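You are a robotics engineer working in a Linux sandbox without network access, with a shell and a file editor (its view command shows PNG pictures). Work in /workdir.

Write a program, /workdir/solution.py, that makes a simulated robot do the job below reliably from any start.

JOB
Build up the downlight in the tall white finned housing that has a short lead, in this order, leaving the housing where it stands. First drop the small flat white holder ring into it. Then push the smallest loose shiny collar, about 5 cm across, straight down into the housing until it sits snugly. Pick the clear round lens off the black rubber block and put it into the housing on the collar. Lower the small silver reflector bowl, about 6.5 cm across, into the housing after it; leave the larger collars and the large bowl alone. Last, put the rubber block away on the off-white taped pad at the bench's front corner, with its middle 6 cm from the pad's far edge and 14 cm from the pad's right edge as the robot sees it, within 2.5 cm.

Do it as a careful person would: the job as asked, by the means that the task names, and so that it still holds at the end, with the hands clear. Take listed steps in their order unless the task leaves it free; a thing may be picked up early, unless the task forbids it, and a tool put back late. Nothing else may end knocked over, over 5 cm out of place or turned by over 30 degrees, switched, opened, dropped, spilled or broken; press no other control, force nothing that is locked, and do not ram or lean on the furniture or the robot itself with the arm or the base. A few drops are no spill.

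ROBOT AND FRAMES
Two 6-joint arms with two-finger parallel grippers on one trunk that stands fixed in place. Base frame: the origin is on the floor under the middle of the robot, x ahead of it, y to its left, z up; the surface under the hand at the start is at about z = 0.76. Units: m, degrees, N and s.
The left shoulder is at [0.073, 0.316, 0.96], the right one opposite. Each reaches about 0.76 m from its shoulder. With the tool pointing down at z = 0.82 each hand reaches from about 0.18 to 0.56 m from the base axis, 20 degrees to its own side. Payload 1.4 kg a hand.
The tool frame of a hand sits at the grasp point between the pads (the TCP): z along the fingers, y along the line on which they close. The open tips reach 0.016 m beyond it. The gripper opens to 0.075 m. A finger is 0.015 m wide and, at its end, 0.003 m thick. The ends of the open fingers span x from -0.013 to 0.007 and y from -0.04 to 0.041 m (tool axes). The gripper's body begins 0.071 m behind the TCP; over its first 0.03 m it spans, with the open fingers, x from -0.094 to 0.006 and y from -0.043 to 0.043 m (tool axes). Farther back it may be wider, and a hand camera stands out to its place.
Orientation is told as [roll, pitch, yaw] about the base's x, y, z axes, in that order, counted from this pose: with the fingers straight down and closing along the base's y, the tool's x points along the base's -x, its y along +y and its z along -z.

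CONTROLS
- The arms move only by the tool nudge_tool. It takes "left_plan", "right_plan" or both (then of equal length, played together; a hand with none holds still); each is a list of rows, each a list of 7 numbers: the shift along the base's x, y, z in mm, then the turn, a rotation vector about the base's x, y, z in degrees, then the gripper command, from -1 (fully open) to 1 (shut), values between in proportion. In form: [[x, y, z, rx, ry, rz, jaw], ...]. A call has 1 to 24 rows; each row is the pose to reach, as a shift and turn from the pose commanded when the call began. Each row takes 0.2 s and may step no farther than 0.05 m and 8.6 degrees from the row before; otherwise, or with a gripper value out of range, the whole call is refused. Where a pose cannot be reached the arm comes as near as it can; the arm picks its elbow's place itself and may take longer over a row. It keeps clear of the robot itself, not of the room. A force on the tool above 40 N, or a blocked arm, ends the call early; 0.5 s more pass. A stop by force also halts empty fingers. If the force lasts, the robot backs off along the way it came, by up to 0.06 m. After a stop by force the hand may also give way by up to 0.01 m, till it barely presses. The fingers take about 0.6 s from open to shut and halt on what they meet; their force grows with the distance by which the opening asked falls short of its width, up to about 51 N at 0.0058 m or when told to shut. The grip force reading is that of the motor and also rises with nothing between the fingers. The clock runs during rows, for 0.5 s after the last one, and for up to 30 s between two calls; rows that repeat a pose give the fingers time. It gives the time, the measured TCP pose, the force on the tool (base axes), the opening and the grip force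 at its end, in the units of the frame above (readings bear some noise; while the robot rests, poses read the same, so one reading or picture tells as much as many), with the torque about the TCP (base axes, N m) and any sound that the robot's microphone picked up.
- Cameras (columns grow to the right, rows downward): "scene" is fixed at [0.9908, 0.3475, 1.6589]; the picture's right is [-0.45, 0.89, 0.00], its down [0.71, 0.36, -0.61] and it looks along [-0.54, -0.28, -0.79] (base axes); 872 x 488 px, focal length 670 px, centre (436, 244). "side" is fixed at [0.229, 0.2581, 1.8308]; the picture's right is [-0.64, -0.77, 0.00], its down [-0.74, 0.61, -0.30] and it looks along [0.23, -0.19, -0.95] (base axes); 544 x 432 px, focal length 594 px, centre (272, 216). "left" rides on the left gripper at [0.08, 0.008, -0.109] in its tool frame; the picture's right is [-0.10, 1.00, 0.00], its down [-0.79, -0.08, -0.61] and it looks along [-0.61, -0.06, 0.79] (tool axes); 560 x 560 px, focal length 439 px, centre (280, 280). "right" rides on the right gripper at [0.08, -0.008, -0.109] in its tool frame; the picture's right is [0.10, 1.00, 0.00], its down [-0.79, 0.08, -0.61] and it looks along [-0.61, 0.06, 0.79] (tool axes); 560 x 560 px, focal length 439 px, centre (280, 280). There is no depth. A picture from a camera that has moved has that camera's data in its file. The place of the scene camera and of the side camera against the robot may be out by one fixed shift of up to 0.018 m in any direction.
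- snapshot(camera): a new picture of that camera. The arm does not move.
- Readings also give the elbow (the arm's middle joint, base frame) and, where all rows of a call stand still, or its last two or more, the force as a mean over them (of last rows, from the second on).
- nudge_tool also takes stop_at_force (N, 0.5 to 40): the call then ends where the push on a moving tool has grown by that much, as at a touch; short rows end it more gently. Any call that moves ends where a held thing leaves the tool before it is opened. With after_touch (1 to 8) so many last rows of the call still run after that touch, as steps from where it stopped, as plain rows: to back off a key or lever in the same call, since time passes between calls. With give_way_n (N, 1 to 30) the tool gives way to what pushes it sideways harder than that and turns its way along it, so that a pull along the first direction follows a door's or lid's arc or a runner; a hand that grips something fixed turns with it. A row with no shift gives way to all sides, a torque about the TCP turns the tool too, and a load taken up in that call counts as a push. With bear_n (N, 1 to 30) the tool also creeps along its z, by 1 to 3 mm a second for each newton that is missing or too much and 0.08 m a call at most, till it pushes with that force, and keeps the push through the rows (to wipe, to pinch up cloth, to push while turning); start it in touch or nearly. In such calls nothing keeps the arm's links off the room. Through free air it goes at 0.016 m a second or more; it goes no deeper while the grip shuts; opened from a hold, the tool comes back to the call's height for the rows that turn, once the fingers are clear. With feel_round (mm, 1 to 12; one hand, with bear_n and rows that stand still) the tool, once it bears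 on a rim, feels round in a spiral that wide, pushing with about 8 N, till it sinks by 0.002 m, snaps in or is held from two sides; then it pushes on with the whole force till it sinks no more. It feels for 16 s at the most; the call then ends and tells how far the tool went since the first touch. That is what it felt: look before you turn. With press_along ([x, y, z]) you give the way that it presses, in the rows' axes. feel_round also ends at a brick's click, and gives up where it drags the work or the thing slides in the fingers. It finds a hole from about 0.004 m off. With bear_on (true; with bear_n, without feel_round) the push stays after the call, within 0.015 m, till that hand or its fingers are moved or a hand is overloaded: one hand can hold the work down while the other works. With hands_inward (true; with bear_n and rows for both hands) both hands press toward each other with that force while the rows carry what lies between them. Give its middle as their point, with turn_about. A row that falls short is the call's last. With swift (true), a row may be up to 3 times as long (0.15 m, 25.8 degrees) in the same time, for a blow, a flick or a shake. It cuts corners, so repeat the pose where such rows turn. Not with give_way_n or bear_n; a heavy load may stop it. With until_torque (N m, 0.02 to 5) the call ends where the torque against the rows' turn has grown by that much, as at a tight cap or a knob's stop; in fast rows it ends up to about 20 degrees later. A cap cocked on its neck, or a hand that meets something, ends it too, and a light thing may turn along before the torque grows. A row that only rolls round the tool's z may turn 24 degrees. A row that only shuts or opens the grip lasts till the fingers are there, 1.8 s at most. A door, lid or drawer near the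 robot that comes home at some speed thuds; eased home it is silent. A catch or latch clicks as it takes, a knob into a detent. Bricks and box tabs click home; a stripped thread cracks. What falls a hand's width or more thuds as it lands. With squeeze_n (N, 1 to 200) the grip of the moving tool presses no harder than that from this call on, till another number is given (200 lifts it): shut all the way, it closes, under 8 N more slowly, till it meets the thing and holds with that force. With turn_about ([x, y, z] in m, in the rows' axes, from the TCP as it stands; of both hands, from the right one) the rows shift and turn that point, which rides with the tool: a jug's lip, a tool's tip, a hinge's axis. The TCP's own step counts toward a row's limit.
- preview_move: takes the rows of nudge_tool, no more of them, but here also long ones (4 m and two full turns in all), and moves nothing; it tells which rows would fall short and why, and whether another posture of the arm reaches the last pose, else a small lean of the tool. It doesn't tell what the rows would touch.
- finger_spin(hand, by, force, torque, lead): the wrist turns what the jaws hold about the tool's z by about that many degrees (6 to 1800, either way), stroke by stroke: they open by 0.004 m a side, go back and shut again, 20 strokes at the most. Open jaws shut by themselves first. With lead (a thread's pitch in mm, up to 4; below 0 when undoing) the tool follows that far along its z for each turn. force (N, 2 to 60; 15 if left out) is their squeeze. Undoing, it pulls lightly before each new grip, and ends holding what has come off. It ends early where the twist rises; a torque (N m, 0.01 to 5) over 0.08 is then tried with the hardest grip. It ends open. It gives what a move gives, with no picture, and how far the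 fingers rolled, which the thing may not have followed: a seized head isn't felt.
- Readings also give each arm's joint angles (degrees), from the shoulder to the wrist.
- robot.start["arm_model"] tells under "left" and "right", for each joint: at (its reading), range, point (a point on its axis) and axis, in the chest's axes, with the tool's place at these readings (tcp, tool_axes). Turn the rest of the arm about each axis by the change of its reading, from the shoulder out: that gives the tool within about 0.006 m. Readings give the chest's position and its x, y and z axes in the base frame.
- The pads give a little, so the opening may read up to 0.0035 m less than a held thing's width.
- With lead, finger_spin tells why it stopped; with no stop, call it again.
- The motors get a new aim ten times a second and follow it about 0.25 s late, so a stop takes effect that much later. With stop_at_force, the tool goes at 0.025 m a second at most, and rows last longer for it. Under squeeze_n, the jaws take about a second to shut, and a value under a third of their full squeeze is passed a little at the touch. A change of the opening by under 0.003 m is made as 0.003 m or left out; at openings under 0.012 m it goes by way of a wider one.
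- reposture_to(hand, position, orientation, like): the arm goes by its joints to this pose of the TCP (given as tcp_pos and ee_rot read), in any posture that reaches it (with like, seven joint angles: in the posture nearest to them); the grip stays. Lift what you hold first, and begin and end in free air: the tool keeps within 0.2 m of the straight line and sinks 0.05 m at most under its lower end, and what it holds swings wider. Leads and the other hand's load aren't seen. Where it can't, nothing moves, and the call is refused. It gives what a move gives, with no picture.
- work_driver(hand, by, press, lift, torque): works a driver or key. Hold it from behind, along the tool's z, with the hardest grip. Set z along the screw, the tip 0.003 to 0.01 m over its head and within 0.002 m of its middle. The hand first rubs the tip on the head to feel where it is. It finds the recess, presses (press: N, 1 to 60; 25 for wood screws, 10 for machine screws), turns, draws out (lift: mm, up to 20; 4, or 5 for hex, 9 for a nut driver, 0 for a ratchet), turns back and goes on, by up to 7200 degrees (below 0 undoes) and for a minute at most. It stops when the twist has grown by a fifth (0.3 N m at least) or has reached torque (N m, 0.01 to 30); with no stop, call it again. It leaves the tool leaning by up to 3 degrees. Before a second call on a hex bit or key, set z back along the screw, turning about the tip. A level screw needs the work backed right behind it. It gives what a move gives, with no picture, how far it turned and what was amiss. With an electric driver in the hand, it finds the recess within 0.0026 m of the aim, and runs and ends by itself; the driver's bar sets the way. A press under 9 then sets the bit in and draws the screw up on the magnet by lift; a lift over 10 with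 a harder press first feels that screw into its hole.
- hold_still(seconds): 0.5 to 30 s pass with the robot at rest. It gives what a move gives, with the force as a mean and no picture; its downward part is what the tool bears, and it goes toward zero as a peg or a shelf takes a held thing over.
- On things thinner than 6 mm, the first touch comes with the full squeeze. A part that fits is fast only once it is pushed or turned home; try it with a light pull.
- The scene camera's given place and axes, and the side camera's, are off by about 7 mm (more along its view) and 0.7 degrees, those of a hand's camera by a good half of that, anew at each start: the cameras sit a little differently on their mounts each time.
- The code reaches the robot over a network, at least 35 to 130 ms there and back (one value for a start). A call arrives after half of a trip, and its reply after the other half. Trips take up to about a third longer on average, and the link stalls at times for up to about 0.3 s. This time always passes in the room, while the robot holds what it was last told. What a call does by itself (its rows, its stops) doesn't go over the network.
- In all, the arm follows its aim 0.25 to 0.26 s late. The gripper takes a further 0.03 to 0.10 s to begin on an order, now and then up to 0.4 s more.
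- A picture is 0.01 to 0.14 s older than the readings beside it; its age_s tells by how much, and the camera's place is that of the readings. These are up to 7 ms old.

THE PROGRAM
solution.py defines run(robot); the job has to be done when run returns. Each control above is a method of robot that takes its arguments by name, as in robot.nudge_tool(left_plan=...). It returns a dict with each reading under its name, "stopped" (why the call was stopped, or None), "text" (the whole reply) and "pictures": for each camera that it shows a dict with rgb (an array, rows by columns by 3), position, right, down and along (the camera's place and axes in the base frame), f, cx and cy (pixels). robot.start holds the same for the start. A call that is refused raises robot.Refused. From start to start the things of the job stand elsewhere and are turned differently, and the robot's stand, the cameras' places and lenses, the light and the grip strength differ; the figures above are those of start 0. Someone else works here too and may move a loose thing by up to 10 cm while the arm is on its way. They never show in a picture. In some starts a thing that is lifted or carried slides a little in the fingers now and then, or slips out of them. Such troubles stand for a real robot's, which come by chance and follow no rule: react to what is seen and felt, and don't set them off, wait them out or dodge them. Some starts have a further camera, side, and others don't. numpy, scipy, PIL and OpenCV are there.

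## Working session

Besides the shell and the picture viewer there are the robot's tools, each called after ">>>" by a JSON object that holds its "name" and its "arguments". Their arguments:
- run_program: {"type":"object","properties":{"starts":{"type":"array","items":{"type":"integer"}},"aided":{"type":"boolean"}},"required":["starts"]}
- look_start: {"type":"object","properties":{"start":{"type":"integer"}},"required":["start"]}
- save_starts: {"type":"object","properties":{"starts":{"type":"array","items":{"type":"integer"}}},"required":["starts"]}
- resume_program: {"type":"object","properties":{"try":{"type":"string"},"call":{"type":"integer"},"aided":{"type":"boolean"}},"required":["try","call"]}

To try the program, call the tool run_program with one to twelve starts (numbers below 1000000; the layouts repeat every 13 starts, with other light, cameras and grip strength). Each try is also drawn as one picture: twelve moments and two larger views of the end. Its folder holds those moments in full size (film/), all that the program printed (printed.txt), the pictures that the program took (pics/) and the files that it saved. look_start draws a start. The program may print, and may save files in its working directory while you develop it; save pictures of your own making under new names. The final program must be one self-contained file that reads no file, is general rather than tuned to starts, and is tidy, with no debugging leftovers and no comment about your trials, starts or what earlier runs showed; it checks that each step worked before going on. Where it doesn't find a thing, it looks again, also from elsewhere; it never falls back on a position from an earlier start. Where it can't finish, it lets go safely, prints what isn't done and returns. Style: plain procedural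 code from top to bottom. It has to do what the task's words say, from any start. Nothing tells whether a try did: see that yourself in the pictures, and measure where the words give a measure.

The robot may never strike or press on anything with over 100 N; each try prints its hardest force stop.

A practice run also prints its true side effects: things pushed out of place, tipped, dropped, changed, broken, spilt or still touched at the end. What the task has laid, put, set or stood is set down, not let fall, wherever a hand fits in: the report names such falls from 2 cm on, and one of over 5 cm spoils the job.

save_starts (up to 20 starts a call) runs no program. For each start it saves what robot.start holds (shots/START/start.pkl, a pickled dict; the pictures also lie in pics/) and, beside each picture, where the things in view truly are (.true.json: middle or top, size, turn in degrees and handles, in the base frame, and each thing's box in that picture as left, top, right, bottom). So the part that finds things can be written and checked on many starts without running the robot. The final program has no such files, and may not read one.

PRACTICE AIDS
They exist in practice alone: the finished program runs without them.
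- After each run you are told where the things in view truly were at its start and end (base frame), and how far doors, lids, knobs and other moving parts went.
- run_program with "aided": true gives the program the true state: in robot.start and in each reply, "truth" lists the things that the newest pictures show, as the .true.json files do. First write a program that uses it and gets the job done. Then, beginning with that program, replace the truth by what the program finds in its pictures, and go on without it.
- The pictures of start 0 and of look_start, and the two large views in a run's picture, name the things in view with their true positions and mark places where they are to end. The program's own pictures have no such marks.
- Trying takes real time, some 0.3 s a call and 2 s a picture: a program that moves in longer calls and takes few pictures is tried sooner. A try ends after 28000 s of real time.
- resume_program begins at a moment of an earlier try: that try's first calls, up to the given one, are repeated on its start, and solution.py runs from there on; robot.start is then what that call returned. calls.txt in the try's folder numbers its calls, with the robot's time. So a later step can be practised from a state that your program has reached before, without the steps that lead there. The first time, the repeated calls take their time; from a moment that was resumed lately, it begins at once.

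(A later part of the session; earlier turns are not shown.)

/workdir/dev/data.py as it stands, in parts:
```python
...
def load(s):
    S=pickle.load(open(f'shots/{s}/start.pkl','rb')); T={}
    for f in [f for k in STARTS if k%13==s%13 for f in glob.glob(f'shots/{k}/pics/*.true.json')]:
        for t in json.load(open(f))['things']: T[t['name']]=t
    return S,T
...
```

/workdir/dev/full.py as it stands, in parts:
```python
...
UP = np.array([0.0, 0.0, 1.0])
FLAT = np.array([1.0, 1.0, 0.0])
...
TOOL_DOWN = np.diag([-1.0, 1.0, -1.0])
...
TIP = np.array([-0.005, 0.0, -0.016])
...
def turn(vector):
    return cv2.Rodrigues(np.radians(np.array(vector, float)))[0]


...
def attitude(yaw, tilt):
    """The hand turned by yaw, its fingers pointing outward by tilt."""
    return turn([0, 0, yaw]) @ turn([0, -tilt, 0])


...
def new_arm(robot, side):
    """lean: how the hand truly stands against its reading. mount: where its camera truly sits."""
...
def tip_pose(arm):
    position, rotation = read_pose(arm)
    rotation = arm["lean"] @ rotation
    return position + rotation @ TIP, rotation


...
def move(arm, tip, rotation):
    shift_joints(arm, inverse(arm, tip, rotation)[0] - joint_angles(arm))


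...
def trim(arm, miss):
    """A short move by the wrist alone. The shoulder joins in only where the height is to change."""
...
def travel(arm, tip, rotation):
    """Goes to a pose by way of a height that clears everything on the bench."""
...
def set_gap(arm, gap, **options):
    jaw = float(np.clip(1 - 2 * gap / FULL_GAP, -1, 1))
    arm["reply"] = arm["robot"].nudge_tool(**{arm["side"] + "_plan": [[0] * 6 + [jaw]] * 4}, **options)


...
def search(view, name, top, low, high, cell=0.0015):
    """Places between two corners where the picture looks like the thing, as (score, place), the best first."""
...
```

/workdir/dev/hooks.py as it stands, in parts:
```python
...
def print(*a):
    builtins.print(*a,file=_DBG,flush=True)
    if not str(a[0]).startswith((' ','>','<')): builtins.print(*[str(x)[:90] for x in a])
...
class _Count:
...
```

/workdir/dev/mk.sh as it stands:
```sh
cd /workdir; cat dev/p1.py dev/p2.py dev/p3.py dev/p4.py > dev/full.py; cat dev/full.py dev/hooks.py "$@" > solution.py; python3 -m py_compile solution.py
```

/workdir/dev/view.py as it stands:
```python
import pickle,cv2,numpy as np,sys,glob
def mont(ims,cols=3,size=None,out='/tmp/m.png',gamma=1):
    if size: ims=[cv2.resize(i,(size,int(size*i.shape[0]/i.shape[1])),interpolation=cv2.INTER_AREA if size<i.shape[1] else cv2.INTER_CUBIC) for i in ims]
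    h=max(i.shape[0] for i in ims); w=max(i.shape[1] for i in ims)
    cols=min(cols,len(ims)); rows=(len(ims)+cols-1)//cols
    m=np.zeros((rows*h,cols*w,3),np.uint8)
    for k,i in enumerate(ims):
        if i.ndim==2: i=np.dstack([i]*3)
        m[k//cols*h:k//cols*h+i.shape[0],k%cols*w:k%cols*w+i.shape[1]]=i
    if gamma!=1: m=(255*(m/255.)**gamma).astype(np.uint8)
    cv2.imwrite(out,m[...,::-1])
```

```bash
cd /workdir; cat dev/hooks.py; cat dev/sm.sh dev/cs.sh dev/ed.py dev/xr.py; cat dev/t38.py; ls runs | tail -30
```

```text
# ======== development hooks
import pickle, time as _time, traceback
np.set_printoptions(precision=1,suppress=True,linewidth=200)
LOG=[]; _R={}
import builtins
_DBG=open('dbg.txt','w')
def print(*a):
    builtins.print(*a,file=_DBG,flush=True)
    if not str(a[0]).startswith((' ','>','<')): builtins.print(*[str(x)[:90] for x in a])
NM=dict(housing='downlight housing',ring='holder ring',collar='reflector collar',lens='lens',reflector='reflector',block='rubber block')
_as_view=as_view
def as_view(picture):
    v=_as_view(picture); v['jpg']=cv2.imencode('.png',np.asarray(picture['rgb'],'u1'))[1]; v['id']=_R['n']=_R.get('n',0)+1; return v
def _logged(fn):
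    f0=globals()[fn]
    def g(view,name,guess,*a,**k):
        f=f0(view,name,guess,*a,**k)
        import sys; who=sys._getframe(1).f_code.co_name.replace('measure_inside','look_inside')
        t=_R.get('T',{}).get(NM[name]); e=''
        if t and t.get('foot_top_z'): e=(f['top']-np.r_[t['centre'][:2],t['foot_top_z'][0]+THINGS[name]['height']])*1e3
        print(f'   [{len(LOG)}] {who} {name}',f['top']*1e3,'d',(f['top']-guess)*1e3,'tilt',f['tilt'][:2],'yaw %.0f'%f['yaw'] if name=='block' else '','q %.2f'%f['quality'],'err',e)
        LOG.append(dict(tag=who+' '+name,name=name,fn=fn,found=dict(f),args=(guess,*a),kw=k,truth=_R.get('T'),call=_R['calls'],view={k:(np.packbits(v) if k=='free' else v) for k,v in view.items() if k not in('grey','slopes')}))
        return f
    globals()[fn]=g
_logged('measure_standing'); _logged('measure_held')
_drive=drive
def _state(arm,tag):
    T=_R.get('T',{}); h=T.get(NM['housing']); n=_R.get('part'); t=T.get(NM.get(n)); s=''
    if h: s+=' H %s t%s'%(np.array(h['centre'])*1e3,h.get('tilt'))
    if h and t: s+=' %s-H %s bot %.0f t%s'%(n[:3],(np.array(t['centre'])-h['centre'])[:2]*1e3,t['foot_top_z'][0]*1e3,t.get('tilt'))
    print('      .',_R['calls'],tag,'tip',tip_pose(arm)[0]*1e3,'F',reading(arm,'wrist_force'),'gap %.1f/%.0f'%(reading(arm,'finger_gap')*1e3,reading(arm,'gripper_force')),s.replace('. ',' ').replace('.]',']'))
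def drive(arm,aim):
    import sys; who=sys._getframe(2).f_code.co_name+'<'+sys._getframe(3).f_code.co_name
    if arm['load']: _R['part']=arm['load']['name']
    try: _drive(arm,aim)
    finally: _state(arm,who)
_set_gap=set_gap
def set_gap(arm,gap,**k):
    _set_gap(arm,gap,**k); _state(arm,'gap>%.1f'%(gap*1e3))
def _wrap(fn,after=None):
    f=globals()[fn]
    def g(*a,**k):
        arm=a[0] if 'side' in a[0] else a[0]['left']
        print(f"> {fn} {[x for x in a[1:] if isinstance(x,(str,int,float))]} t={arm['reply']['time']} call={_R['calls']}")
        try: r=f(*a,**k)
        except Exception as e:
            print('< raised',fn,repr(e)); raise
        if after: after(arm,a,r)
        return r
    globals()[fn]=g
def _tip(arm,a,r): print('<  tip',tip_pose(arm)[0]*1e3,'gap',reading(arm,'finger_gap')*1e3,'F',reading(arm,'wrist_force'),r if r is None or isinstance(r,(bool,np.bool_)) else (r['off']*1e3,r['tilt']) if isinstance(r,dict) else r*1e3)
for _f in ('locate','take','put_in','let_go','set_down','build_in','put_block_away','line_up','sink_loose','sink_close','centre_ring','centre_collar'): _wrap(_f)
for _f in ('press_collar','look_inside','touch_down','calibrate_mount'): _wrap(_f,_tip)
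_release=release
def release(arm,gap):
    load=arm['load']; print('  release',load['name'],'top',load_top(arm)*1e3,'off',tip_pose(arm)[1]@load['offset']*1e3); _truth(arm,load['name']); _release(arm,gap); _truth(arm,load['name'])
def _truth(arm,n):
    if 'truth' in arm['reply']:
        T={x['name']:x for x in arm['reply']['truth']}
        print('  TRUE',[(k,t['centre'],t.get('tilt'),t.get('foot_top_z')) for k in (n,'housing') for t in [T.get(NM[k])] if t])
_bg=block_and_goal
def block_and_goal(views):
    r=_bg(views); print('  block/goal',[None if x is None else x*1e3 for x in r]); return r
class _Count:
    def __init__(s,r): s.r=r
    def __getattr__(s,k):
        a=getattr(s.r,k)
        if k in ('start','Refused'): return a
        def g(**kw):
            _R['calls']+=1; _R['pics']+=k=='snapshot'; o=a(**kw)
            if 'truth' in o: _R['T']={x['name']:x for x in o['truth']}
            if o['stopped']: print('  STOPPED',k,o['stopped'],o['text'][-200:].replace('\n',' | ') if 0 else '')
            for l in o['text'].split('\n'):
                if 'sound' in l.lower() or 'click' in l or 'thud' in l: print('  SOUND',l[:150])
            if kw.get('bear_n'): print('  bear',o['left_tcp_pos'],o['left_wrist_force'],o['stopped'],[l for l in o['text'].split('\n') if not l.startswith(('left','right','chest','time','truth'))])
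            return o
        return g
_run=run
def run(robot):
    _R.update(calls=0,pics=0); t=_time.time()
    try: _run(_Count(robot))
    finally:
        pickle.dump(LOG,open('log.pkl','wb'))
        print('calls',_R['calls'],'pics',_R['pics'],'real %.0f s'%(_time.time()-t),'cpu %.0f'%_time.process_time())
# one line a start: how each part came to lie
for d in /workdir/runs/$(printf %03d $1)_start*; do echo "$(basename $d) $(for p in ring collar lens reflector; do grep -A6 "release $p" $d/dbg.txt | grep -B3 -m1 'XXXX' ; grep -B1 -A3 "release $p" $d/dbg.txt | grep -o "TRUE \[('$p[^)]*), ('housing', [^]]*\]" | tail -2 | python3 -c "
import sys,re
o=[]
for l in sys.stdin:
    n=[float(x) for x in re.findall(r'-?\d+\.?\d*',l)]
    o.append('(%.0f,%.0f z%.0f t%d)'%((n[0]-n[6])*1e3,(n[1]-n[7])*1e3,n[4]*1e3,n[3]))
print('$p'[:3],'>'.join(o),end=' ')"; done) pokes $(grep -c '> sink_close' $d/dbg.txt)"; done
# compact trace: cs.sh run start from to
awk -v p="$3" -v q="$4" 'index($0,p){c=1} c&&q!=""&&index($0,q){exit} c{print}' /workdir/runs/$(printf %03d $1)_start$2/dbg.txt | grep -v "<travel\|<rise\|rise<\|^> line_up\|TRUE" | sed 's/^ *//; s/  */ /g; s/\[ /[/g; s/ H \[[0-9 -]*\] t0//; s/ err .*//; s/ gap \([0-9.]*\/\)/ \1/; s/ F \[[^]]*\]//; s/confirm housing/rim/' | cut -c1-${W:-130}
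class Ed:
    def __init__(s,f): s.f='/workdir/dev/'+f; s.s=open(s.f).read()
    def rep(s,a,b):
        assert s.s.count(a)>=1,a
        s.s=s.s.replace(a,b); return s
    def sub(s,a,b,new):
        i=s.s.index(a); j=s.s.index(b,i+1) if b else len(s.s); s.s=s.s[:i]+new+s.s[j:]; return s
    def save(s): open(s.f,'w').write(s.s)

_AM={'left': {'at': [-38.9, 4.63, 0.0, 90.97, 84.01, 90.65, -38.81], 'range': [[-148.0, 173.0], [-88.0, 118.0], [0.0, 0.0], [2.0, 175.0], [-88.0, 88.0], [2.0, 178.0], [-118.0, 118.0]], 'point': [[0.06, 0.3, -0.0409], [0.0756, 0.3125, 0.0], [0.0756, 0.3125, 0.0], [0.0922, 0.3259, 0.2631], [0.2865, 0.4827, 0.2989], [0.3176, 0.5079, 0.2252], [0.2868, 0.4835, 0.1896]], 'axis': [[0.0, 0.0, -1.0], [-0.628, 0.7782, 0.0], [0.0, 0.0, 0.0], [-0.628, 0.7782, 0.0], [-0.628, 0.7782, 0.0], [0.7782, 0.628, 0.0068], [0.0018, -0.0131, 0.9999]], 'slides': [False, False, False, False, False, False, False], 'tcp': [0.2426, 0.4852, 0.0587], 'tool_axes': [[-1.0, -0.0017, 0.0018], [-0.0017, 0.9999, 0.0131], [-0.0018, 0.0131, -0.9999]]}, 'right': {'at': [39.89, 8.59, 0.0, 86.34, 84.86, 89.7, 39.71], 'range': [[-148.0, 173.0], [-88.0, 118.0], [0.0, 0.0], [2.0, 175.0], [-88.0, 88.0], [2.0, 178.0], [-118.0, 118.0]], 'point': [[0.06, -0.3, -0.0409], [0.0753, -0.2872, 0.0], [0.0753, -0.2872, 0.0], [0.1056, -0.2619, 0.261], [0.2968, -0.102, 0.2997], [0.3274, -0.0765, 0.2259], [0.2971, -0.1016, 0.1905]], 'axis': [[0.0, 0.0, 1.0], [-0.6413, 0.7673, 0.0], [0.0, 0.0, 0.0], [-0.6413, 0.7673, 0.0], [-0.6413, 0.7673, 0.0], [-0.7673, -0.6413, -0.0037], [-0.0006, 0.0064, -1.0]], 'slides': [False, False, False, False, False, False, False], 'tcp': [0.253, -0.1009, 0.0595], 'tool_axes': [[-1.0, -0.0031, 0.0005], [-0.0031, 1.0, 0.0064], [-0.0006, 0.0064, -1.0]]}}

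def _resumed(robot,housing):
    st=robot.r.start; st.setdefault('arm_model',_AM); st['pictures']=robot.snapshot(camera='left')['pictures']|robot.snapshot(camera='right')['pictures']
    arm=new_arm(robot,'left'); arm['inward']=-1
    return arm,dict(robot=robot, left=arm, places={'housing':np.array(housing)}, loose=[], shifts={}, asides={})
import sys; sys.path.insert(0,'/workdir/dev')
from lg import *
import re
num=lambda s:np.array([float(x) for x in re.findall(r'-?\d+\.?\d*',s)])
R=[];K=[]
for d in sorted(glob.glob('/workdir/runs/0[5-9]*_start*/dbg.txt')):
    L=open(d).read().split('\n')
    def true(p):
        o=[]
        for l in L:
            m=re.search(r"TRUE \[\('%s', \[([^]]*)\], (\d+).*\('housing', \[([^]]*)\]"%p,l)
            if m: o.append(((num(m[1])-num(m[3]))*1e3,int(m[2]),num(m[3])[:2]))
        return o
    r,c=true('ring'),true('collar'); k=[i for i,l in enumerate(L) if 'release collar' in l]
    if len(r)<2 or len(c)!=2 or len(k)!=1 or any('centre_ring' in l for l in L): continue
    k=k[0]; top,off=np.split(num(L[k]),2); idx=lambda s:[int(re.search(r'\[(\d+)\]',l)[1]) for l in L[:k] if s in l]
    G=pickle.load(open(d.replace('dbg.txt','log.pkl'),'rb'))
    rim=G[idx('confirm housing')[-1]]['found']['top']*1e3
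    u=c[0][2]-[.073,.316]; dist=np.linalg.norm(u); u=np.r_[u/dist,0]; err=c[0][0]-(top-rim)
    t=max(i for i,l in enumerate(L[:k]) if "> take ['collar'" in l); first=int(re.search(r'\[(\d+)\]',[l for l in L[t:] if 'confirm' in l][0])[1])
    S=[G[i] for i in idx('see_load collar') if i>first]; C=[G[i] for i in idx('confirm collar') if i>=first]
    free=[]
    for l in S:
        v=unpack(l); f=l['found']; closing=v['tool'][:,1]; o=np.cross(closing,UP); o/=np.linalg.norm(o)
        val,q=fit_edges(v,outlines_of(v,'collar')[0],np.r_[f['top'],f['tilt'][:2],0],np.diag([.004,.004,.004,2,2,1]),(3,2,2,2))
        free.append((val[:3]-f['top'])@o*1e3)
    ring=[l for l in L[:k] if l.startswith('<  tip') and l.count('[')==3]; a=num(ring[-1].split('[')[-1])
    dz=(S[0]['found']['top']-S[0]['args'][0])[2]*1e3; dz2=sum((l['found']['top']-l['args'][0])[2] for l in S[1:])*1e3
    R.append((int(d.split('/')[-2][:3]),dist*1e3,err@u,err[2]+14+33.5-33.5,free[0],np.mean(free[1:]),dz,dz2,(C[1]['found']['top']-C[0]['found']['top'])@u*1e3,C[1]['found']['tilt']@np.cross(UP,u),(a-r[-1][0])@u,((top-rim)-a)@u,(c[0][0]-r[-1][0])@u)); K.append(d.split('/')[-2])
R=np.array(R); pickle.dump((K,R),open('/tmp/t38.pkl','wb'))
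N='run dist err errz free0 free1 dz dz2 dconf ctilt ringerr trimerr rel'.split()
print(len(R)); C=np.corrcoef(R.T)
for i,n in enumerate(N): print('%8s mean %6.2f sd %5.2f corr err %5.2f  rel %5.2f'%(n,R[:,i].mean(),R[:,i].std(),C[2,i],C[-1,i]))
069_start1002
069_start1003
069_start1004
069_start1005
069_start1006
069_start1007
069_start1008
069_start1009
069_start1010
069_start1011
070_start1002
071_start1002
072_start1002
073_start1002
074_start1002
075_start1002
076_start1002
077_start1012
077_start1013
077_start1014
077_start1015
077_start1016
077_start1017
077_start1018
077_start1019
077_start1020
077_start1021
078_start1021
079_start1021
080_start164
```

```bash
cd /workdir; W=170 sh dev/cs.sh 80 164 "> build_in ['collar'" "> build_in ['lens'" | head -90; python3 dev/t38.py; cat runs/077_start1018/printed.txt; tail -5 runs/077_start1018/calls.txt | cut -c1-400
```

```text
58
     run mean  59.02 sd  7.03 corr err -0.17  rel -0.30
    dist mean 548.77 sd 45.76 corr err -0.12  rel -0.18
     err mean  -0.28 sd  0.81 corr err  1.00  rel  0.76
    errz mean  33.26 sd  0.71 corr err -0.33  rel -0.37
   free0 mean  -0.62 sd  0.69 corr err  0.43  rel  0.39
   free1 mean  -0.95 sd  0.74 corr err  0.34  rel  0.22
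      dz mean   0.23 sd  0.72 corr err  0.33  rel  0.14
     dz2 mean  -0.39 sd  0.67 corr err  0.02  rel  0.13
   dconf mean   0.52 sd  0.72 corr err  0.26  rel  0.17
   ctilt mean   0.29 sd  0.51 corr err  0.10  rel  0.15
 ringerr mean  -0.15 sd  0.33 corr err -0.03  rel  0.27
 trimerr mean   0.07 sd  0.69 corr err  0.12  rel  0.68
     rel mean  -0.36 sd  1.17 corr err  0.76  rel  1.00
stopped: it found no way there; nothing moved
not done: block
219 202.6 s nudge_tool
220 203.5 s reposture_to
221 204.3 s reposture_to
222 206.1 s hold_still
223 207.7 s nudge_tool
```

```bash
cd /workdir; ls runs/080_start164; ls -d runs/06*_start* | tr '\n' ' '; for d in runs/068_start*; do echo $d; grep -c . $d/dbg.txt; done; tail -30 runs/077_start1018/calls.txt | cut -c1-200
```

```text
calls.txt
dbg.txt
film
film.png
log.pkl
pics
printed.txt
solution.py
runs/060_start109 runs/061_start34 runs/062_start103 runs/063_start109 runs/063_start111 runs/063_start117 runs/063_start118 runs/063_start119 runs/063_start120 runs/063_start123 runs/063_start124 runs/064_start125 runs/064_start126 runs/064_start127 runs/064_start131 runs/064_start135 runs/065_start118 runs/065_start120 runs/065_start122 runs/065_start124 runs/066_start118 runs/066_start120 runs/066_start124 runs/067_start125 runs/067_start128 runs/067_start129 runs/067_start130 runs/067_start132 runs/067_start133 runs/067_start134 runs/067_start135 runs/067_start136 runs/067_start137 runs/067_start138 runs/067_start139 runs/068_start136 runs/068_start140 runs/068_start143 runs/068_start149 runs/068_start150 runs/068_start162 runs/069_start1000 runs/069_start1001 runs/069_start1002 runs/069_start1003 runs/069_start1004 runs/069_start1005 runs/069_start1006 runs/069_start1007 runs/069_start1008 runs/069_start1009 runs/069_start1010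 runs/069_start1011 runs/068_start136
396
runs/068_start140
414
runs/068_start143
354
runs/068_start149
352
runs/068_start150
343
runs/068_start162
348
194 176.3 s snapshot
195 178.2 s reposture_to
196 179.1 s reposture_to
197 179.9 s reposture_to
198 180.0 s snapshot
199 182.4 s reposture_to
200 185.9 s nudge_tool
201 186.8 s reposture_to
202 186.9 s snapshot
203 187.9 s reposture_to
204 188.8 s reposture_to
205 189.8 s reposture_to
206 190.8 s reposture_to
207 191.9 s reposture_to
208 193.1 s reposture_to
209 194.1 s reposture_to
210 194.2 s snapshot
211 195.1 s reposture_to
212 196.0 s reposture_to
213 196.8 s reposture_to
214 197.6 s reposture_to
215 198.4 s reposture_to
216 199.3 s reposture_to
217 200.1 s reposture_to
218 200.9 s reposture_to
219 202.6 s nudge_tool
220 203.5 s reposture_to
221 204.3 s reposture_to
222 206.1 s hold_still
223 207.7 s nudge_tool
```

```bash
cd /workdir; W=170 sh dev/cs.sh 68 150 "> build_in ['collar'" "> build_in ['lens'" | head -90; tail -40 runs/068_start150/dbg.txt | cut -c1-170
```

```text
> build_in ['collar'] t=36.2 call=44
> locate ['collar'] t=36.2 call=44
. 47 travel<look_at tip [540.2 28.3 931.2] 0.0/14 rin-H [1 0] bot 776 t0
. 48 travel<look_at tip [454.5 17.8 932.1] 0.0/14 rin-H [1 0] bot 776 t0
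[15] confirm collar [403.6 -20. 790.7] d [0.1 1.5 2.7] tilt [-0.5 1.7] q 0.86
> take ['collar', 31] t=40.8 call=50
. 51 gap>66.0 tip [368. 10.5 933.4] 65.8/0 rin-H [1 0] bot 776 t0
[16] confirm collar [407.7 -17.4 794.9] d [-0.5 1.2 3.5] tilt [0. 2.1] q 0.93
. 55 move<take tip [406.8 -15.7 805.6] 65.8/0 rin-H [1 0] bot 776 t0
[17] confirm collar [409.3 -17.6 795.3] d [-0.2 -0.3 0.2] tilt [-0.1 -0.2] q 0.91
. 57 move<take tip [410.8 -19.2 776.9] 65.8/0 rin-H [1 0] bot 776 t0
. 58 gap>0.0 tip [410.6 -18.2 774.9] 51.2/13 rin-H [1 0] bot 776 t0
. 59 move<take tip [409.5 -16.8 792.3] 51.2/13 col-H [-185 -41] bot 776 t0
[18] see_load collar [408.3 -16.1 812.2] d [0.2 0.2 -0.4] tilt [-0.2 -0.2] q 0.77
> put_in ['collar'] t=50.1 call=60
. 62 travel<line_up tip [473.7 -1.5 878.7] 51.2/13 col-H [-122 -29] bot 863 t1
. 63 travel<line_up tip [534. 15.1 875.9] 51.2/12 col-H [-62 -14] bot 861 t1
[19] see_load collar [592.9 31.2 871.8] d [0. 0. 0.] tilt [-0.1 0.5] q 0.76
[20] rim [595.9 30.5 835.4] d [1.4 0.4 1.4] tilt [0.4 -0.7] q 0.80
. 67 trim<line_up tip [596.9 30.4 856.5] 51.2/13 col-H [0 0] bot 841 t1
[21] see_load collar [595.6 31. 876.4] d [0. 0. 0.] tilt [-0.7 -0. ] q 0.71
[22] rim [595.1 31. 835. ] d [-0.5 0.8 -0.4] tilt [0.2 0. ] q 0.84
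. 69 trim<line_up tip [598. 30.4 851.6] 51.2/13 col-H [1 0] bot 837 t1
[23] see_load collar [596.7 31. 871.5] d [0. 0. 0.] tilt [-0.9 -0.2] q 0.71
[24] rim [595.1 30.7 834.1] d [-0. -0.2 -0.9] tilt [-0. 0.1] q 0.87
> sink_loose [] t=57.1 call=70
. 71 move<sink_loose tip [596.6 30.9 824.2] 51.2/12 col-H [0 1] bot 809 t1
[25] rim [595.1 30.5 834.2] d [-0. -0.3 0.1] tilt [-0.1 -0.1] q 0.82
release collar top [595.4 31.4 844.1] off [-1.1 0.4 20. ]
. 73 gap>55.2 tip [596.6 30.7 821. ] 55.0/0 col-H [0 1] bot 776 t0
. 74 gap>0.0 tip [596.5 32.1 819.4] 0.0/28 col-H [0 1] bot 776 t0
> look_inside ['collar'] t=65.3 call=75
[26] look_inside housing [592.4 31. 836. ] d [-2.7 0.5 1.8] tilt [-0. -0.1] q 0.97
[27] look_inside collar [591.7 32.8 809.7] d [-0.8 1.8 -2.3] tilt [-0.2 -3.8] q 0.62
[28] look_inside ring [594.4 34.9 799.3] d [1.9 3.9 12.3] tilt [0.4 -1.2] q 0.35
< tip [625.2 37.5 928.8] gap 0.0 [-0.8 1.8 -0. ]
> press_collar [] t=67.6 call=78
. 79 gap>0.0 tip [625.3 37.7 929. ] 0.0/28 col-H [0 1] bot 776 t0
[29] rim [594. 28.1 835.4] d [-1.1 -2.4 1.2] tilt [-0. -0.1] q 0.93
. 83 move<reach_in tip [592.6 30.8 819.1] 0.0/28 col-H [0 1] bot 776 t0
[30] rim [593.6 27.6 834.6] d [-0.4 -0.6 -0.8] tilt [0. 0.1] q 0.93
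. 85 trim<settle tip [593.4 28.4 815.5] 0.0/28 col-H [0 1] bot 776 t0
. 86 press_collar<g tip [589.8 29.9 809. ] 0.0/28 col-H [0 1] bot 776 t0
. 87 press_collar<g tip [588.9 30.8 806.2] 0.0/28 col-H [0 1] bot 776 t0
. 88 press_collar<g tip [586.8 31.8 803.1] 0.0/28 col-H [0 1] bot 776 t0
. 89 press_collar<g tip [591.2 31.5 810.2] 0.0/28 col-H [0 1] bot 776 t0
< tip [588.6 32.2 843.8] gap 0.0 None
> look_inside ['collar'] t=77.7 call=90
[31] look_inside housing [592.8 31.2 835.9] d [-0.7 3.6 1.3] tilt [-0.1 0.1] q 0.98
[32] look_inside collar [592.4 33.5 812.6] d [-0.4 2.3 0.7] tilt [-3.3 -1. ] q 0.64
[33] look_inside ring [594.7 34.7 799.2] d [1.9 3.6 12.3] tilt [0.7 -0.5] q 0.48
< tip [623.7 34.3 931.7] gap 0.0 [-0.4 2.3 0. ]
      . 211 move<set_down tip [ 453.2 -242.4  806.2] F [-3.  -0.9  1.9] gap 28.2/12  H [595  34 794] t0 blo-H [-147 -279] bot 784 t3
> touch_down [np.float64(0.7620142610292372)] t=184.3 call=211
      . 212 trim<touch_down tip [ 452.  -242.6  801.7] F [-1.7 -0.4  1.5] gap 28.2/11  H [595  34 794] t0 blo-H [-148 -279] bot 780 t3
      . 213 trim<touch_down tip [ 453.  -242.9  799.3] F [-5.4 -0.8  0.4] gap 28.2/12  H [595  34 794] t0 blo-H [-147 -279] bot 778 t3
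      . 214 trim<touch_down tip [ 451.8 -242.6  796.4] F [-3.1 -0.3  1.6] gap 28.2/12  H [595  34 794] t0 blo-H [-149 -279] bot 774 t3
      . 215 trim<touch_down tip [ 452.8 -242.6  794.2] F [-0.3 -0.3  2.2] gap 28.2/12  H [595  34 794] t0 blo-H [-148 -279] bot 772 t3
      . 216 trim<touch_down tip [ 452.8 -242.3  791. ] F [-1.2  0.4  2.6] gap 28.2/11  H [595  34 794] t0 blo-H [-148 -279] bot 769 t3
      . 217 trim<touch_down tip [ 453.6 -242.1  789. ] F [ 0.6 -0.5  1.7] gap 28.2/12  H [595  34 794] t0 blo-H [-147 -279] bot 767 t3
      . 218 trim<touch_down tip [ 452.5 -242.6  785.2] F [-2.1  0.   0.7] gap 28.2/12  H [595  34 794] t0 blo-H [-148 -279] bot 763 t4
      . 219 trim<touch_down tip [ 452.5 -242.1  783.8] F [-1.1 -0.8  3. ] gap 28.2/12  H [595  34 794] t0 blo-H [-148 -279] bot 762 t4
      . 220 trim<touch_down tip [ 452.6 -242.5  783.7] F [-4.1 -0.3  3.2] gap 28.2/12  H [595  34 794] t0 blo-H [-148 -279] bot 762 t4
      . 221 trim<touch_down tip [ 452.7 -242.5  783.6] F [-3.3 -0.6  4.2] gap 28.2/12  H [595  34 794] t0 blo-H [-148 -279] bot 762 t4
      . 222 touch_down<g tip [ 453.  -242.9  784.3] F [-0.2  0.8  0.6] gap 28.2/12  H [595  34 794] t0 blo-H [-148 -279] bot 762 t4
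<  tip [ 453.  -242.9  784.3] gap 28.2 F [-0.2  0.8  0.6] None
  release block top [ 451.2 -243.3  789.1] off [-1.8 -0.3  4.8]
  TRUE [('block', [0.447, -0.245, 0.776], 4, [0.762, 0.79]), ('housing', [0.595, 0.034, 0.794], 0, [0.76, 0.828])]
      . 223 gap>60.0 tip [ 453.  -243.2  784.2] F [-0.1  0.2  0.7] gap 60.1/0  H [595  34 794] t0 blo-H [-148 -279] bot 762 t0
  TRUE [('block', [0.447, -0.245, 0.774], 0, [0.762, 0.786]), ('housing', [0.595, 0.034, 0.794], 0, [0.76, 0.828])]
      . 224 move<rise tip [ 455.4 -243.4  879.4] F [ 1.7  0.1 -0.9] gap 60.1/0  H [595  34 794] t0 blo-H [-148 -279] bot 762 t0
      . 225 move<rise tip [ 454.6 -244.2  902.9] F [-1.  -0.2 -3.1] gap 60.1/0  H [595  34 794] t0 blo-H [-148 -279] bot 762 t0
      . 226 put_block_away<g tip [ 186.9 -192.9 1073.5] F [ 1.1 -1.6  1.6] gap 60.1/0  H [595  34 794] t0 blo-H [-148 -279] bot 762 t0
   [101] sightings block [ 439.  -261.3  784. ] d [9.5 1.2 0. ] tilt [0. 0.] yaw 6 q 0.87 err [ -8.  -16.3  -2. ]
   [102] sightings block [ 296.9 -421.5  784. ] d [20.4 -1.5 -0. ] tilt [0. 0.] yaw -0 q 0.32 err [-150.1 -176.5   -2. ]
   [103] sightings block [546.3  31.6 784. ] d [ 7.3 -7.4 -0. ] tilt [-0. -0.] yaw -72 q 0.39 err [ 99.3 276.6  -2. ]
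   [104] sightings block [ 351.9 -421.1  784. ] d [10.9 -1.1 -0. ] tilt [-0. -0.] yaw -0 q 0.38 err [ -95.1 -176.1   -2. ]
   [105] sightings block [ 442.1 -398.4  784. ] d [26.1 21.6 -0. ] tilt [0. 0.] yaw 26 q 0.34 err [  -4.9 -153.4   -2. ]
   [106] sightings block [ 709.8 -195.   784. ] d [ 7.3 -0.   0. ] tilt [0. 0.] yaw 12 q 0.43 err [262.8  50.   -2. ]
   [107] sightings block [387.  705.9 784. ] d [-6.5 23.4  0. ] tilt [ 0. -0.] yaw -88 q 0.53 err [-60.  950.9  -2. ]
   [108] sightings block [437.3 627.2 784. ] d [-2.7 10.7  0. ] tilt [-0.  0.] yaw -93 q 0.30 err [ -9.7 872.2  -2. ]
   [109] sightings block [ 441.6 -254.   784. ] d [ 7.6 -0.5 -0. ] tilt [-0. -0.] yaw 6 q 0.96 err [-5.4 -9.  -2. ]
   [110] sightings block [227.5 486.7 784. ] d [ 3.5 -5.3  0. ] tilt [ 0. -0.] yaw -91 q 0.36 err [-219.5  731.7   -2. ]
   [111] sightings block [ 815.6 -390.1  784. ] d [17.1 -4.6  0. ] tilt [ 0. -0.] yaw -3 q 0.29 err [ 368.6 -145.1   -2. ]
   [112] sightings block [ 338.4 -409.8  784. ] d [9.4 2.7 0. ] tilt [-0. -0.] yaw 1 q 0.40 err [-108.6 -164.8   -2. ]
   [113] sightings block [ 266.7 -409.8  784. ] d [-6.8  4.2  0. ] tilt [0. 0.] yaw -3 q 0.39 err [-180.3 -164.8   -2. ]
   [114] sightings block [ 422.3 -410.1  784. ] d [ 6.3  3.9 -0. ] tilt [ 0. -0.] yaw -1 q 0.47 err [ -24.7 -165.1   -2. ]
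   [115] sightings block [213.  307.9 784. ] d [-14.    4.9   0. ] tilt [-0.  0.] yaw -2 q 0.51 err [-234.   552.9   -2. ]
   [116] sightings block [ 536.2 -217.2  784. ] d [-4.3 16.8 -0. ] tilt [0. 0.] yaw 59 q 0.49 err [89.2 27.8 -2. ]
  block/goal [array([ 440.3, -257.6,  784. ]), array([ 448.7, -260.3,  762. ])]
done
calls 228 pics 72 real 301 s cpu 19
```

View /workdir/runs/077_start1018/film.png

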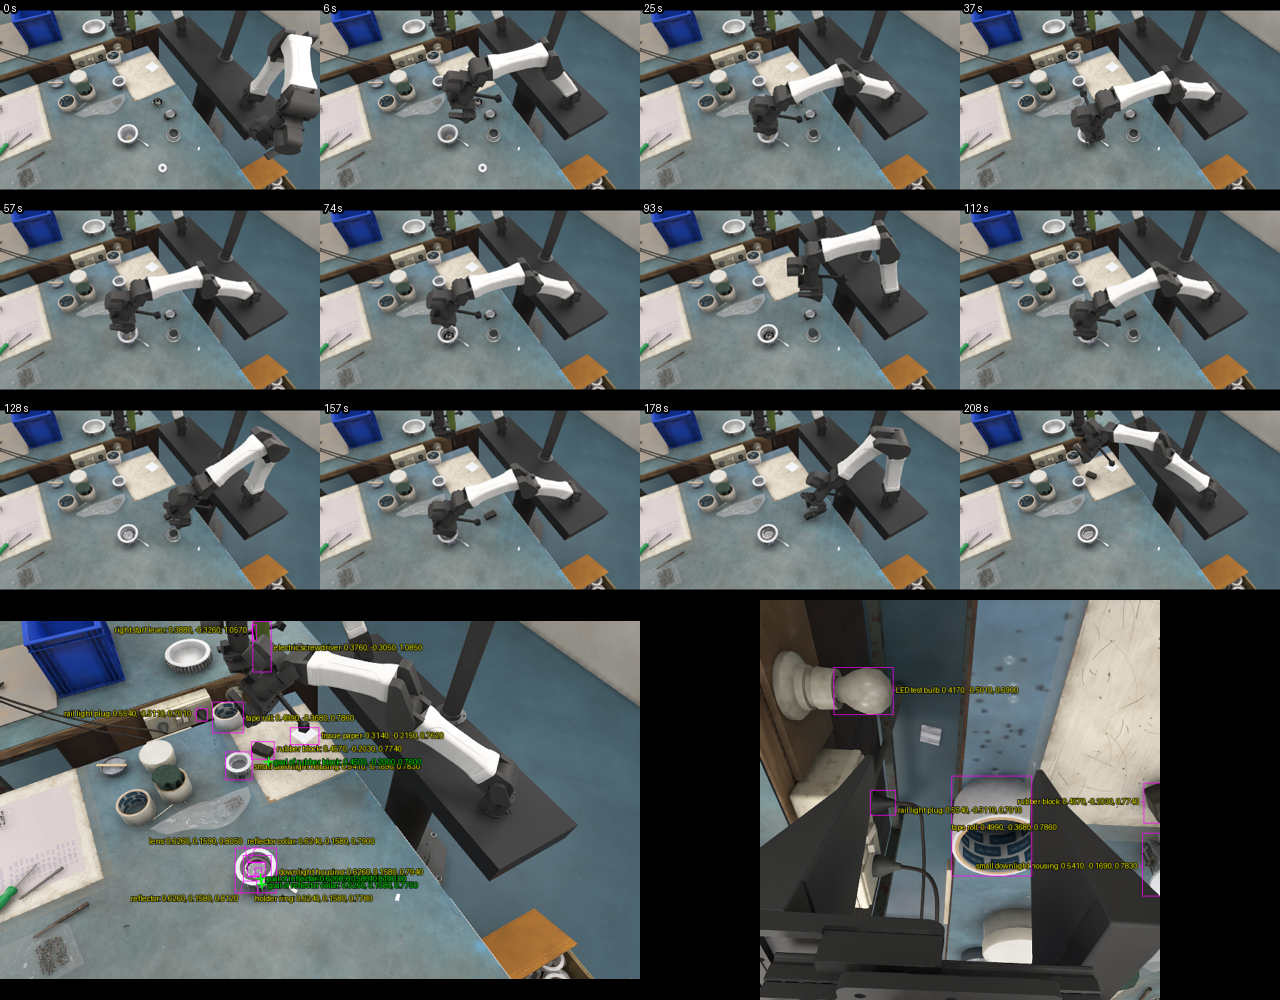

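```bash
cd /workdir; cat > dev/t39.py <<'E'
import sys; sys.path.insert(0,'/workdir/dev')
import re,glob,numpy as np
num=lambda s:np.array([float(x) for x in re.findall(r'-?\d+\.?\d*',s)])
R=[];K=[]
for d in sorted(glob.glob(sys.argv[1] if len(sys.argv)>1 else '/workdir/runs/0[5-9]*_start*/dbg.txt')):
    L=open(d).read().split('\n')
    def true(p):
        o=[]
        for l in L:
            m=re.search(r"TRUE \[\('%s', \[([^]]*)\], (\d+), \[([^]]*)\].*\('housing', \[([^]]*)\]"%p,l)
            if m: o.append(((num(m[1])-num(m[4]))*1e3,int(m[2]),num(m[4])[:2],num(m[3])[0]*1e3))
        return o
    r,c=true('ring'),true('collar'); k=[i for i,l in enumerate(L) if 'release collar' in l]
    if len(r)<2 or len(c)!=2 or len(k)!=1: continue
    k=k[0]
    tip=lambda l:num(re.search(r'tip \[([^]]*)\]',l)[1])
    b=[l for l in L[:k] if l.startswith('      .')][-1]; a=[l for l in L[k:] if l.startswith('      .')][0]
    u=c[0][2]-[.073,.316]; dist=np.linalg.norm(u); u=np.r_[u/dist,0]; v=np.cross([0,0,1],u)
    dt=tip(a)-tip(b); fall=c[1][0]-c[0][0]; rel=c[0][0]-r[-1][0]; land=c[1][0]-r[-1][0]
    R.append((dist*1e3,dt@u,dt@v,dt[2],fall@u,fall@v,rel@u,rel@v,land@u,land@v,c[0][1],c[0][3],c[1][1],'move<' in b)); K.append(d.split('/')[-2])
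R=np.array(R,float); N='dist du dv dz fallu fallv relu relv landu landv tilt0 bot0 tilt1 lastmove'.split(); C=np.corrcoef(R.T)
print(len(R))
for i,n in enumerate(N): print('%8s mean %7.2f sd %5.2f  corr fallu %5.2f fallv %5.2f landu %5.2f landv %5.2f'%(n,R[:,i].mean(),R[:,i].std(),C[4,i],C[5,i],C[8,i],C[9,i]))
np.set_printoptions(precision=1,suppress=True,linewidth=200)
for k,r in zip(K,R):
    if np.hypot(r[8],r[9])>2.9 or r[12]>1 or len(R)<25: print(k,r)
E
python3 dev/t39.py
```

```text
58
    dist mean  548.77 sd 45.76  corr fallu -0.00 fallv  0.18 landu -0.16 landv  0.27
      du mean    0.33 sd  0.76  corr fallu  0.31 fallv  0.05 landu  0.16 landv -0.14
      dv mean    0.04 sd  0.44  corr fallu  0.02 fallv  0.01 landu -0.01 landv  0.15
      dz mean    0.14 sd  1.28  corr fallu  0.12 fallv  0.33 landu -0.02 landv  0.20
   fallu mean    0.39 sd  1.16  corr fallu  1.00 fallv  0.11 landu  0.54 landv -0.04
   fallv mean    0.30 sd  0.72  corr fallu  0.11 fallv  1.00 landu  0.06 landv  0.66
    relu mean   -0.36 sd  1.17  corr fallu -0.39 fallv -0.04 landu  0.56 landv  0.06
    relv mean    0.34 sd  0.70  corr fallu -0.17 fallv -0.15 landu -0.05 landv  0.64
   landu mean    0.03 sd  1.28  corr fallu  0.54 fallv  0.06 landu  1.00 landv  0.01
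   landv mean    0.65 sd  0.92  corr fallu -0.04 fallv  0.66 landu  0.01 landv  1.00
   tilt0 mean    1.38 sd  1.00  corr fallu  0.00 fallv -0.12 landu  0.26 landv -0.10
    bot0 mean  809.19 sd  2.72  corr fallu  0.13 fallv -0.02 landu  0.10 landv  0.10
   tilt1 mean    0.00 sd  0.00  corr fallu   nan fallv   nan landu   nan landv   nan
lastmove mean    0.07 sd  0.25  corr fallu -0.26 fallv  0.08 landu -0.14 landv  0.04
050_start30 [575.1  -0.5  -0.1  -0.5   0.    0.   -3.2   0.1  -3.2   0.1   0.  811.    0.    0. ]
053_start103 [529.4  -0.4   0.2  -0.5  -1.6   1.6  -0.3   0.9  -1.9   2.5   1.  810.    0.    1. ]
053_start109 [556.6   1.7  -0.    0.5   2.2  -0.3   0.6   1.3   2.8   1.    1.  812.    0.    0. ]
063_start124 [595.5   0.1   0.5   0.    4.    1.   -1.8   1.3   2.2   2.3   3.  808.    0.    0. ]
numpy/lib/_function_base_impl.py:3065: RuntimeWarning: invalid value encountered in divide
  c /= stddev[:, None]
numpy/lib/_function_base_impl.py:3066: RuntimeWarning: invalid value encountered in divide
  c /= stddev[None, :]
```

```bash
cd /workdir; cat > dev/t40.py <<'E'
import sys; sys.path.insert(0,'/workdir/dev')
from lg import *
import re
num=lambda s:np.array([float(x) for x in re.findall(r'-?\d+\.?\d*',s)])
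np.set_printoptions(precision=1,suppress=True,linewidth=200)
R=[]
for d in sorted(glob.glob('/workdir/runs/06[3-8]_start*/dbg.txt')):
    L=open(d).read().split('\n'); k=[i for i,l in enumerate(L) if 'release collar' in l]
    if len(k)!=1: continue
    k=k[0]; tip=lambda l:num(re.search(r'tip \[([^]]*)\]',l)[1])
    B=[l for l in L[:k] if l.startswith('      .')]; b=B[-1]; a=[l for l in L[k:] if l.startswith('      .')][0]
    G=pickle.load(open(d.replace('dbg.txt','log.pkl'),'rb'))
    g=G[[int(re.search(r'\[(\d+)\]',l)[1]) for l in L[:k] if 'confirm housing' in l][-1]]; v=g['view']
    t=(v['tcp']+v['tool']@TOOL_DOWN@TIP)*1e3
    corr=turn(-g['found']['tilt']); t2=(v['tcp']+corr@v['tool']@TOOL_DOWN@TIP)*1e3
    u=np.r_[t[:2]-[73,316],0]; u/=np.linalg.norm(u); M=np.array([u,np.cross(UP,u),UP])
    print(d.split('/')[-2],b.split()[2][:5],'last move',M@(tip(b)-tip(B[-2])),'reply->snap',M@(t-tip(b)),'snap->released',M@(tip(a)-t2))
    R.append(np.r_[M@(t-tip(b)),M@(tip(a)-t2)])
R=np.array(R); print(R.mean(0).round(2),R.std(0).round(2))
E
python3 dev/t40.py
```

```text
063_start109 trim< last move [-1.5 -1.3 -1. ] reply->snap [-0.3 -0.  -0. ] snap->released [-0.4  0.3 -2.7]
063_start111 trim< last move [3.7 4.1 6.9] reply->snap [-0.1 -1.   0.4] snap->released [0.4 0.8 0.8]
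063_start117 trim< last move [ 0.3 -0.   0.9] reply->snap [-0.1  0.3  0.2] snap->released [1.  0.6 1.6]
063_start118 trim< last move [ 0.1 -0.4  1.4] reply->snap [ 0.3  0.3 -0.3] snap->released [-0.4 -0.7 -0.2]
063_start120 trim< last move [ 2.6 -0.   0.6] reply->snap [ 0.6 -0.2  0.3] snap->released [ 0.2 -0.1 -0.3]
063_start123 trim< last move [ 2.5 -0.7 -1. ] reply->snap [ 0.6 -0.   0.2] snap->released [-0.6 -0.1 -0.1]
063_start124 trim< last move [-0.7  0.5  3.7] reply->snap [ 0.4  0.2 -0.4] snap->released [-0.   0.4  0.5]
067_start125 trim< last move [ 1.6  2.  -2.3] reply->snap [-0.5 -0.1  0.4] snap->released [ 0.3  0.6 -0.6]
067_start128 trim< last move [-1.9 -0.5 -0.8] reply->snap [ 0.2  0.1 -0.3] snap->released [-0.4  0.3  0.1]
067_start129 trim< last move [-0.1  1.5 -1.5] reply->snap [-0.2 -0.  -0.5] snap->released [0.2 0.  0.5]
067_start130 trim< last move [ 0.1 -1.6  0.6] reply->snap [ 0.3 -0.1  0.2] snap->released [1.7 0.1 1.1]
067_start132 trim< last move [-5.6  3.1 -7.8] reply->snap [-0.2 -0.2 -0.5] snap->released [ 0.1 -0.2  0.2]
067_start133 trim< last move [-1.6  0.4 -0.8] reply->snap [ 0.4  0.3 -0.6] snap->released [-0.5 -0.6 -0.5]
067_start134 trim< last move [-2.3  0.7  5.9] reply->snap [ 0.   0.3 -0.1] snap->released [ 0.5 -0.2  3.1]
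067_start135 trim< last move [ 2.5  1.2 -0.3] reply->snap [-0.2 -0.2 -0.1] snap->released [ 0.3 -1.   0.3]
067_start136 trim< last move [-2.8  0.1 -1.2] reply->snap [ 0.2 -0.2  0.1] snap->released [-0.4  0.8 -0.4]
067_start137 trim< last move [ 0.7 -0.2  0.4] reply->snap [ 0.5 -0.1  0.2] snap->released [-0.6  0.1 -0.4]
067_start138 trim< last move [-2.8 -0.  -0.4] reply->snap [ 0.4 -0.  -0.2] snap->released [-0.5 -0.1  0. ]
067_start139 trim< last move [ 1.3  2.  -1.9] reply->snap [ 0.3 -0.6  0.1] snap->released [-0.9  0.6  0.5]
068_start136 trim< last move [-1.7  1.1  6.6] reply->snap [ 0.1 -0.8  0.4] snap->released [2.6 0.9 4.6]
068_start140 trim< last move [ 2.3  0.2 -0.5] reply->snap [ 0.3 -0.2  0.9] snap->released [ 0.9  1.1 -0.6]
068_start143 trim< last move [ 2.   0.4 -1.1] reply->snap [ 0.  -0.2 -0.1] snap->released [-0.2  0.2 -0.3]
068_start149 trim< last move [ 0.1 -2.4  1.3] reply->snap [ 0.  -0.4  0.2] snap->released [0.2 0.1 0.2]
068_start150 move< last move [ -1.5  -0.2 -27.4] reply->snap [0.2 0.  0.1] snap->released [-0.1 -0.2 -3.3]
068_start162 trim< last move [ 0.8 -0.1  3.7] reply->snap [ 0.1 -0.1  0.7] snap->released [0.6 0.1 2.4]
[ 0.1 -0.1  0.1  0.2  0.1  0.2] [0.3 0.3 0.4 0.8 0.5 1.6]
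```

```bash
cd /workdir; cat > dev/x40.py <<'E'

def run(robot):
    _R.update(calls=0,pics=0); robot=_Count(robot)
    arm=new_arm(robot,'left'); arm['inward']=-1
    rng=np.random.default_rng(1); rows=[]
    for dist,b in ((0.55,-25),(0.6,-15),(0.5,-30)):
        p=arm['shoulder']*FLAT+turn([0,0,b])@[dist,0,0.92]; R=attitude(b,28); M=turn([0,0,b]).T
        travel(arm,p+0.03*UP,R); set_gap(arm,0.051)
        for k in range(12):
            if k%4==0:
                move(arm,p+0.028*UP,R); move(arm,p,R); miss=np.array([0,0,-0.028])
            else:
                miss=rng.normal(size=3)*[0.0012,0.001,0]; 
                if k%4==1: miss[2]=rng.choice([-0.004,0.004])
                t=tip_pose(arm)[0]; trim(arm,M.T@miss)
            t0=tip_pose(arm)[0]
            if k%2==int(dist>0.58):
                arm['reply']=robot.hold_still(seconds=1.0)
            t1=tip_pose(arm)[0]; set_gap(arm,0.051); t2=tip_pose(arm)[0]; set_gap(arm,0.055); t3=tip_pose(arm)[0]; set_gap(arm,0.051)
            print('  X',k,'asked',miss*1e3,'got',M@(t0-t)*1e3 if k%4 else '','hold',M@(t1-t0)*1e3,'dummy',M@(t2-t1)*1e3,'open',M@(t3-t2)*1e3)
E
sh dev/mk.sh dev/x40.py
```

```text
(no output)
```

>>> {"name": "run_program", "arguments": {"starts": [165], "aided": true}}

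```text
start 165: the program ran to its end; ended at 231 s after 181 calls; force stops 0; side effects: none; picture: runs/081_start165/film.png
truly, at the start (base frame, m): holder ring middle [0.62, 0.364, 0.762], turned 21.0 degrees; downlight housing middle [0.62, 0.203, 0.794], turned -34.0 degrees; reflector collar middle [0.41, 0.09, 0.774], turned -90.0 degrees; first housing mouth top [0.62, 0.203, 0.775], turned -26.0 degrees; lens middle [0.39, 0.19, 0.785], turned -90.0 degrees; reflector middle [0.43, 0.29, 0.776], turned -90.0 degrees; rubber block middle [0.39, 0.19, 0.772], turned -90.0 degrees; taped work pad top [0.384, -0.132, 0.762], turned -90.0 degrees; right driver bit middle [0.375, -0.255, 0.917], turned to -0.0 degrees (shut 0.0, open 360.0); right torque collar middle [0.375, -0.255, 0.971], turned to 60.0 degrees (shut 0.0, open 200.0); tape roll middle [0.499, -0.318, 0.786], turned -90.0 degrees; LED test bulb middle [0.417, -0.451, 0.69], turned 0.0 degrees; right start lever middle [0.388, -0.276, 1.057], turned to -0.0 degrees (shut 0.0, open 4.0); rail light plug middle [0.554, -0.461, 0.701], turned 180.0 degrees; electric screwdriver middle [0.376, -0.255, 1.085], turned -60.0 degrees; tissue paper middle [0.314, -0.165, 0.762], its own corners [[0.274, -0.146, 0.762], [0.295, -0.205, 0.762], [0.353, -0.183, 0.762], [0.332, -0.125, 0.762]], 100% lying open
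truly, at the end (base frame, m): holder ring middle [0.62, 0.364, 0.762], turned 21.0 degrees; downlight housing middle [0.62, 0.203, 0.794], turned -34.0 degrees; reflector collar middle [0.41, 0.09, 0.774], turned -90.0 degrees; first housing mouth top [0.62, 0.203, 0.775], turned -26.0 degrees; lens middle [0.39, 0.19, 0.785], turned -90.0 degrees; reflector middle [0.43, 0.29, 0.776], turned -90.0 degrees; rubber block middle [0.39, 0.19, 0.772], turned -90.0 degrees; taped work pad top [0.384, -0.132, 0.762], turned -90.0 degrees; right driver bit middle [0.375, -0.255, 0.917], turned to -0.0 degrees (shut 0.0, open 360.0); right torque collar middle [0.375, -0.255, 0.971], turned to 60.0 degrees (shut 0.0, open 200.0); tape roll middle [0.499, -0.318, 0.786], turned -90.0 degrees; lead connector middle [0.557, 0.143, 0.763], turned -64.0 degrees; LED test bulb middle [0.417, -0.451, 0.69], turned 0.0 degrees; right start lever middle [0.388, -0.276, 1.057], turned to -0.0 degrees (shut 0.0, open 4.0); small downlight housing middle [0.541, -0.119, 0.783], turned -90.0 degrees; screw bag middle [0.672, -0.011, 0.784]
truly, parts that move: right driver bit turns from 0 (shut) to 360 (open) degrees: -0 at the start, -0 to -0 on the way, -0 at the end; right torque collar turns from 0 (shut) to 200 (open) degrees: 60 at the start, 60 to 60 on the way, 60 at the end; right start lever turns from 0 (shut) to 4 (open) degrees: -0 at the start, -0 to -0 on the way, -0 at the end
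```

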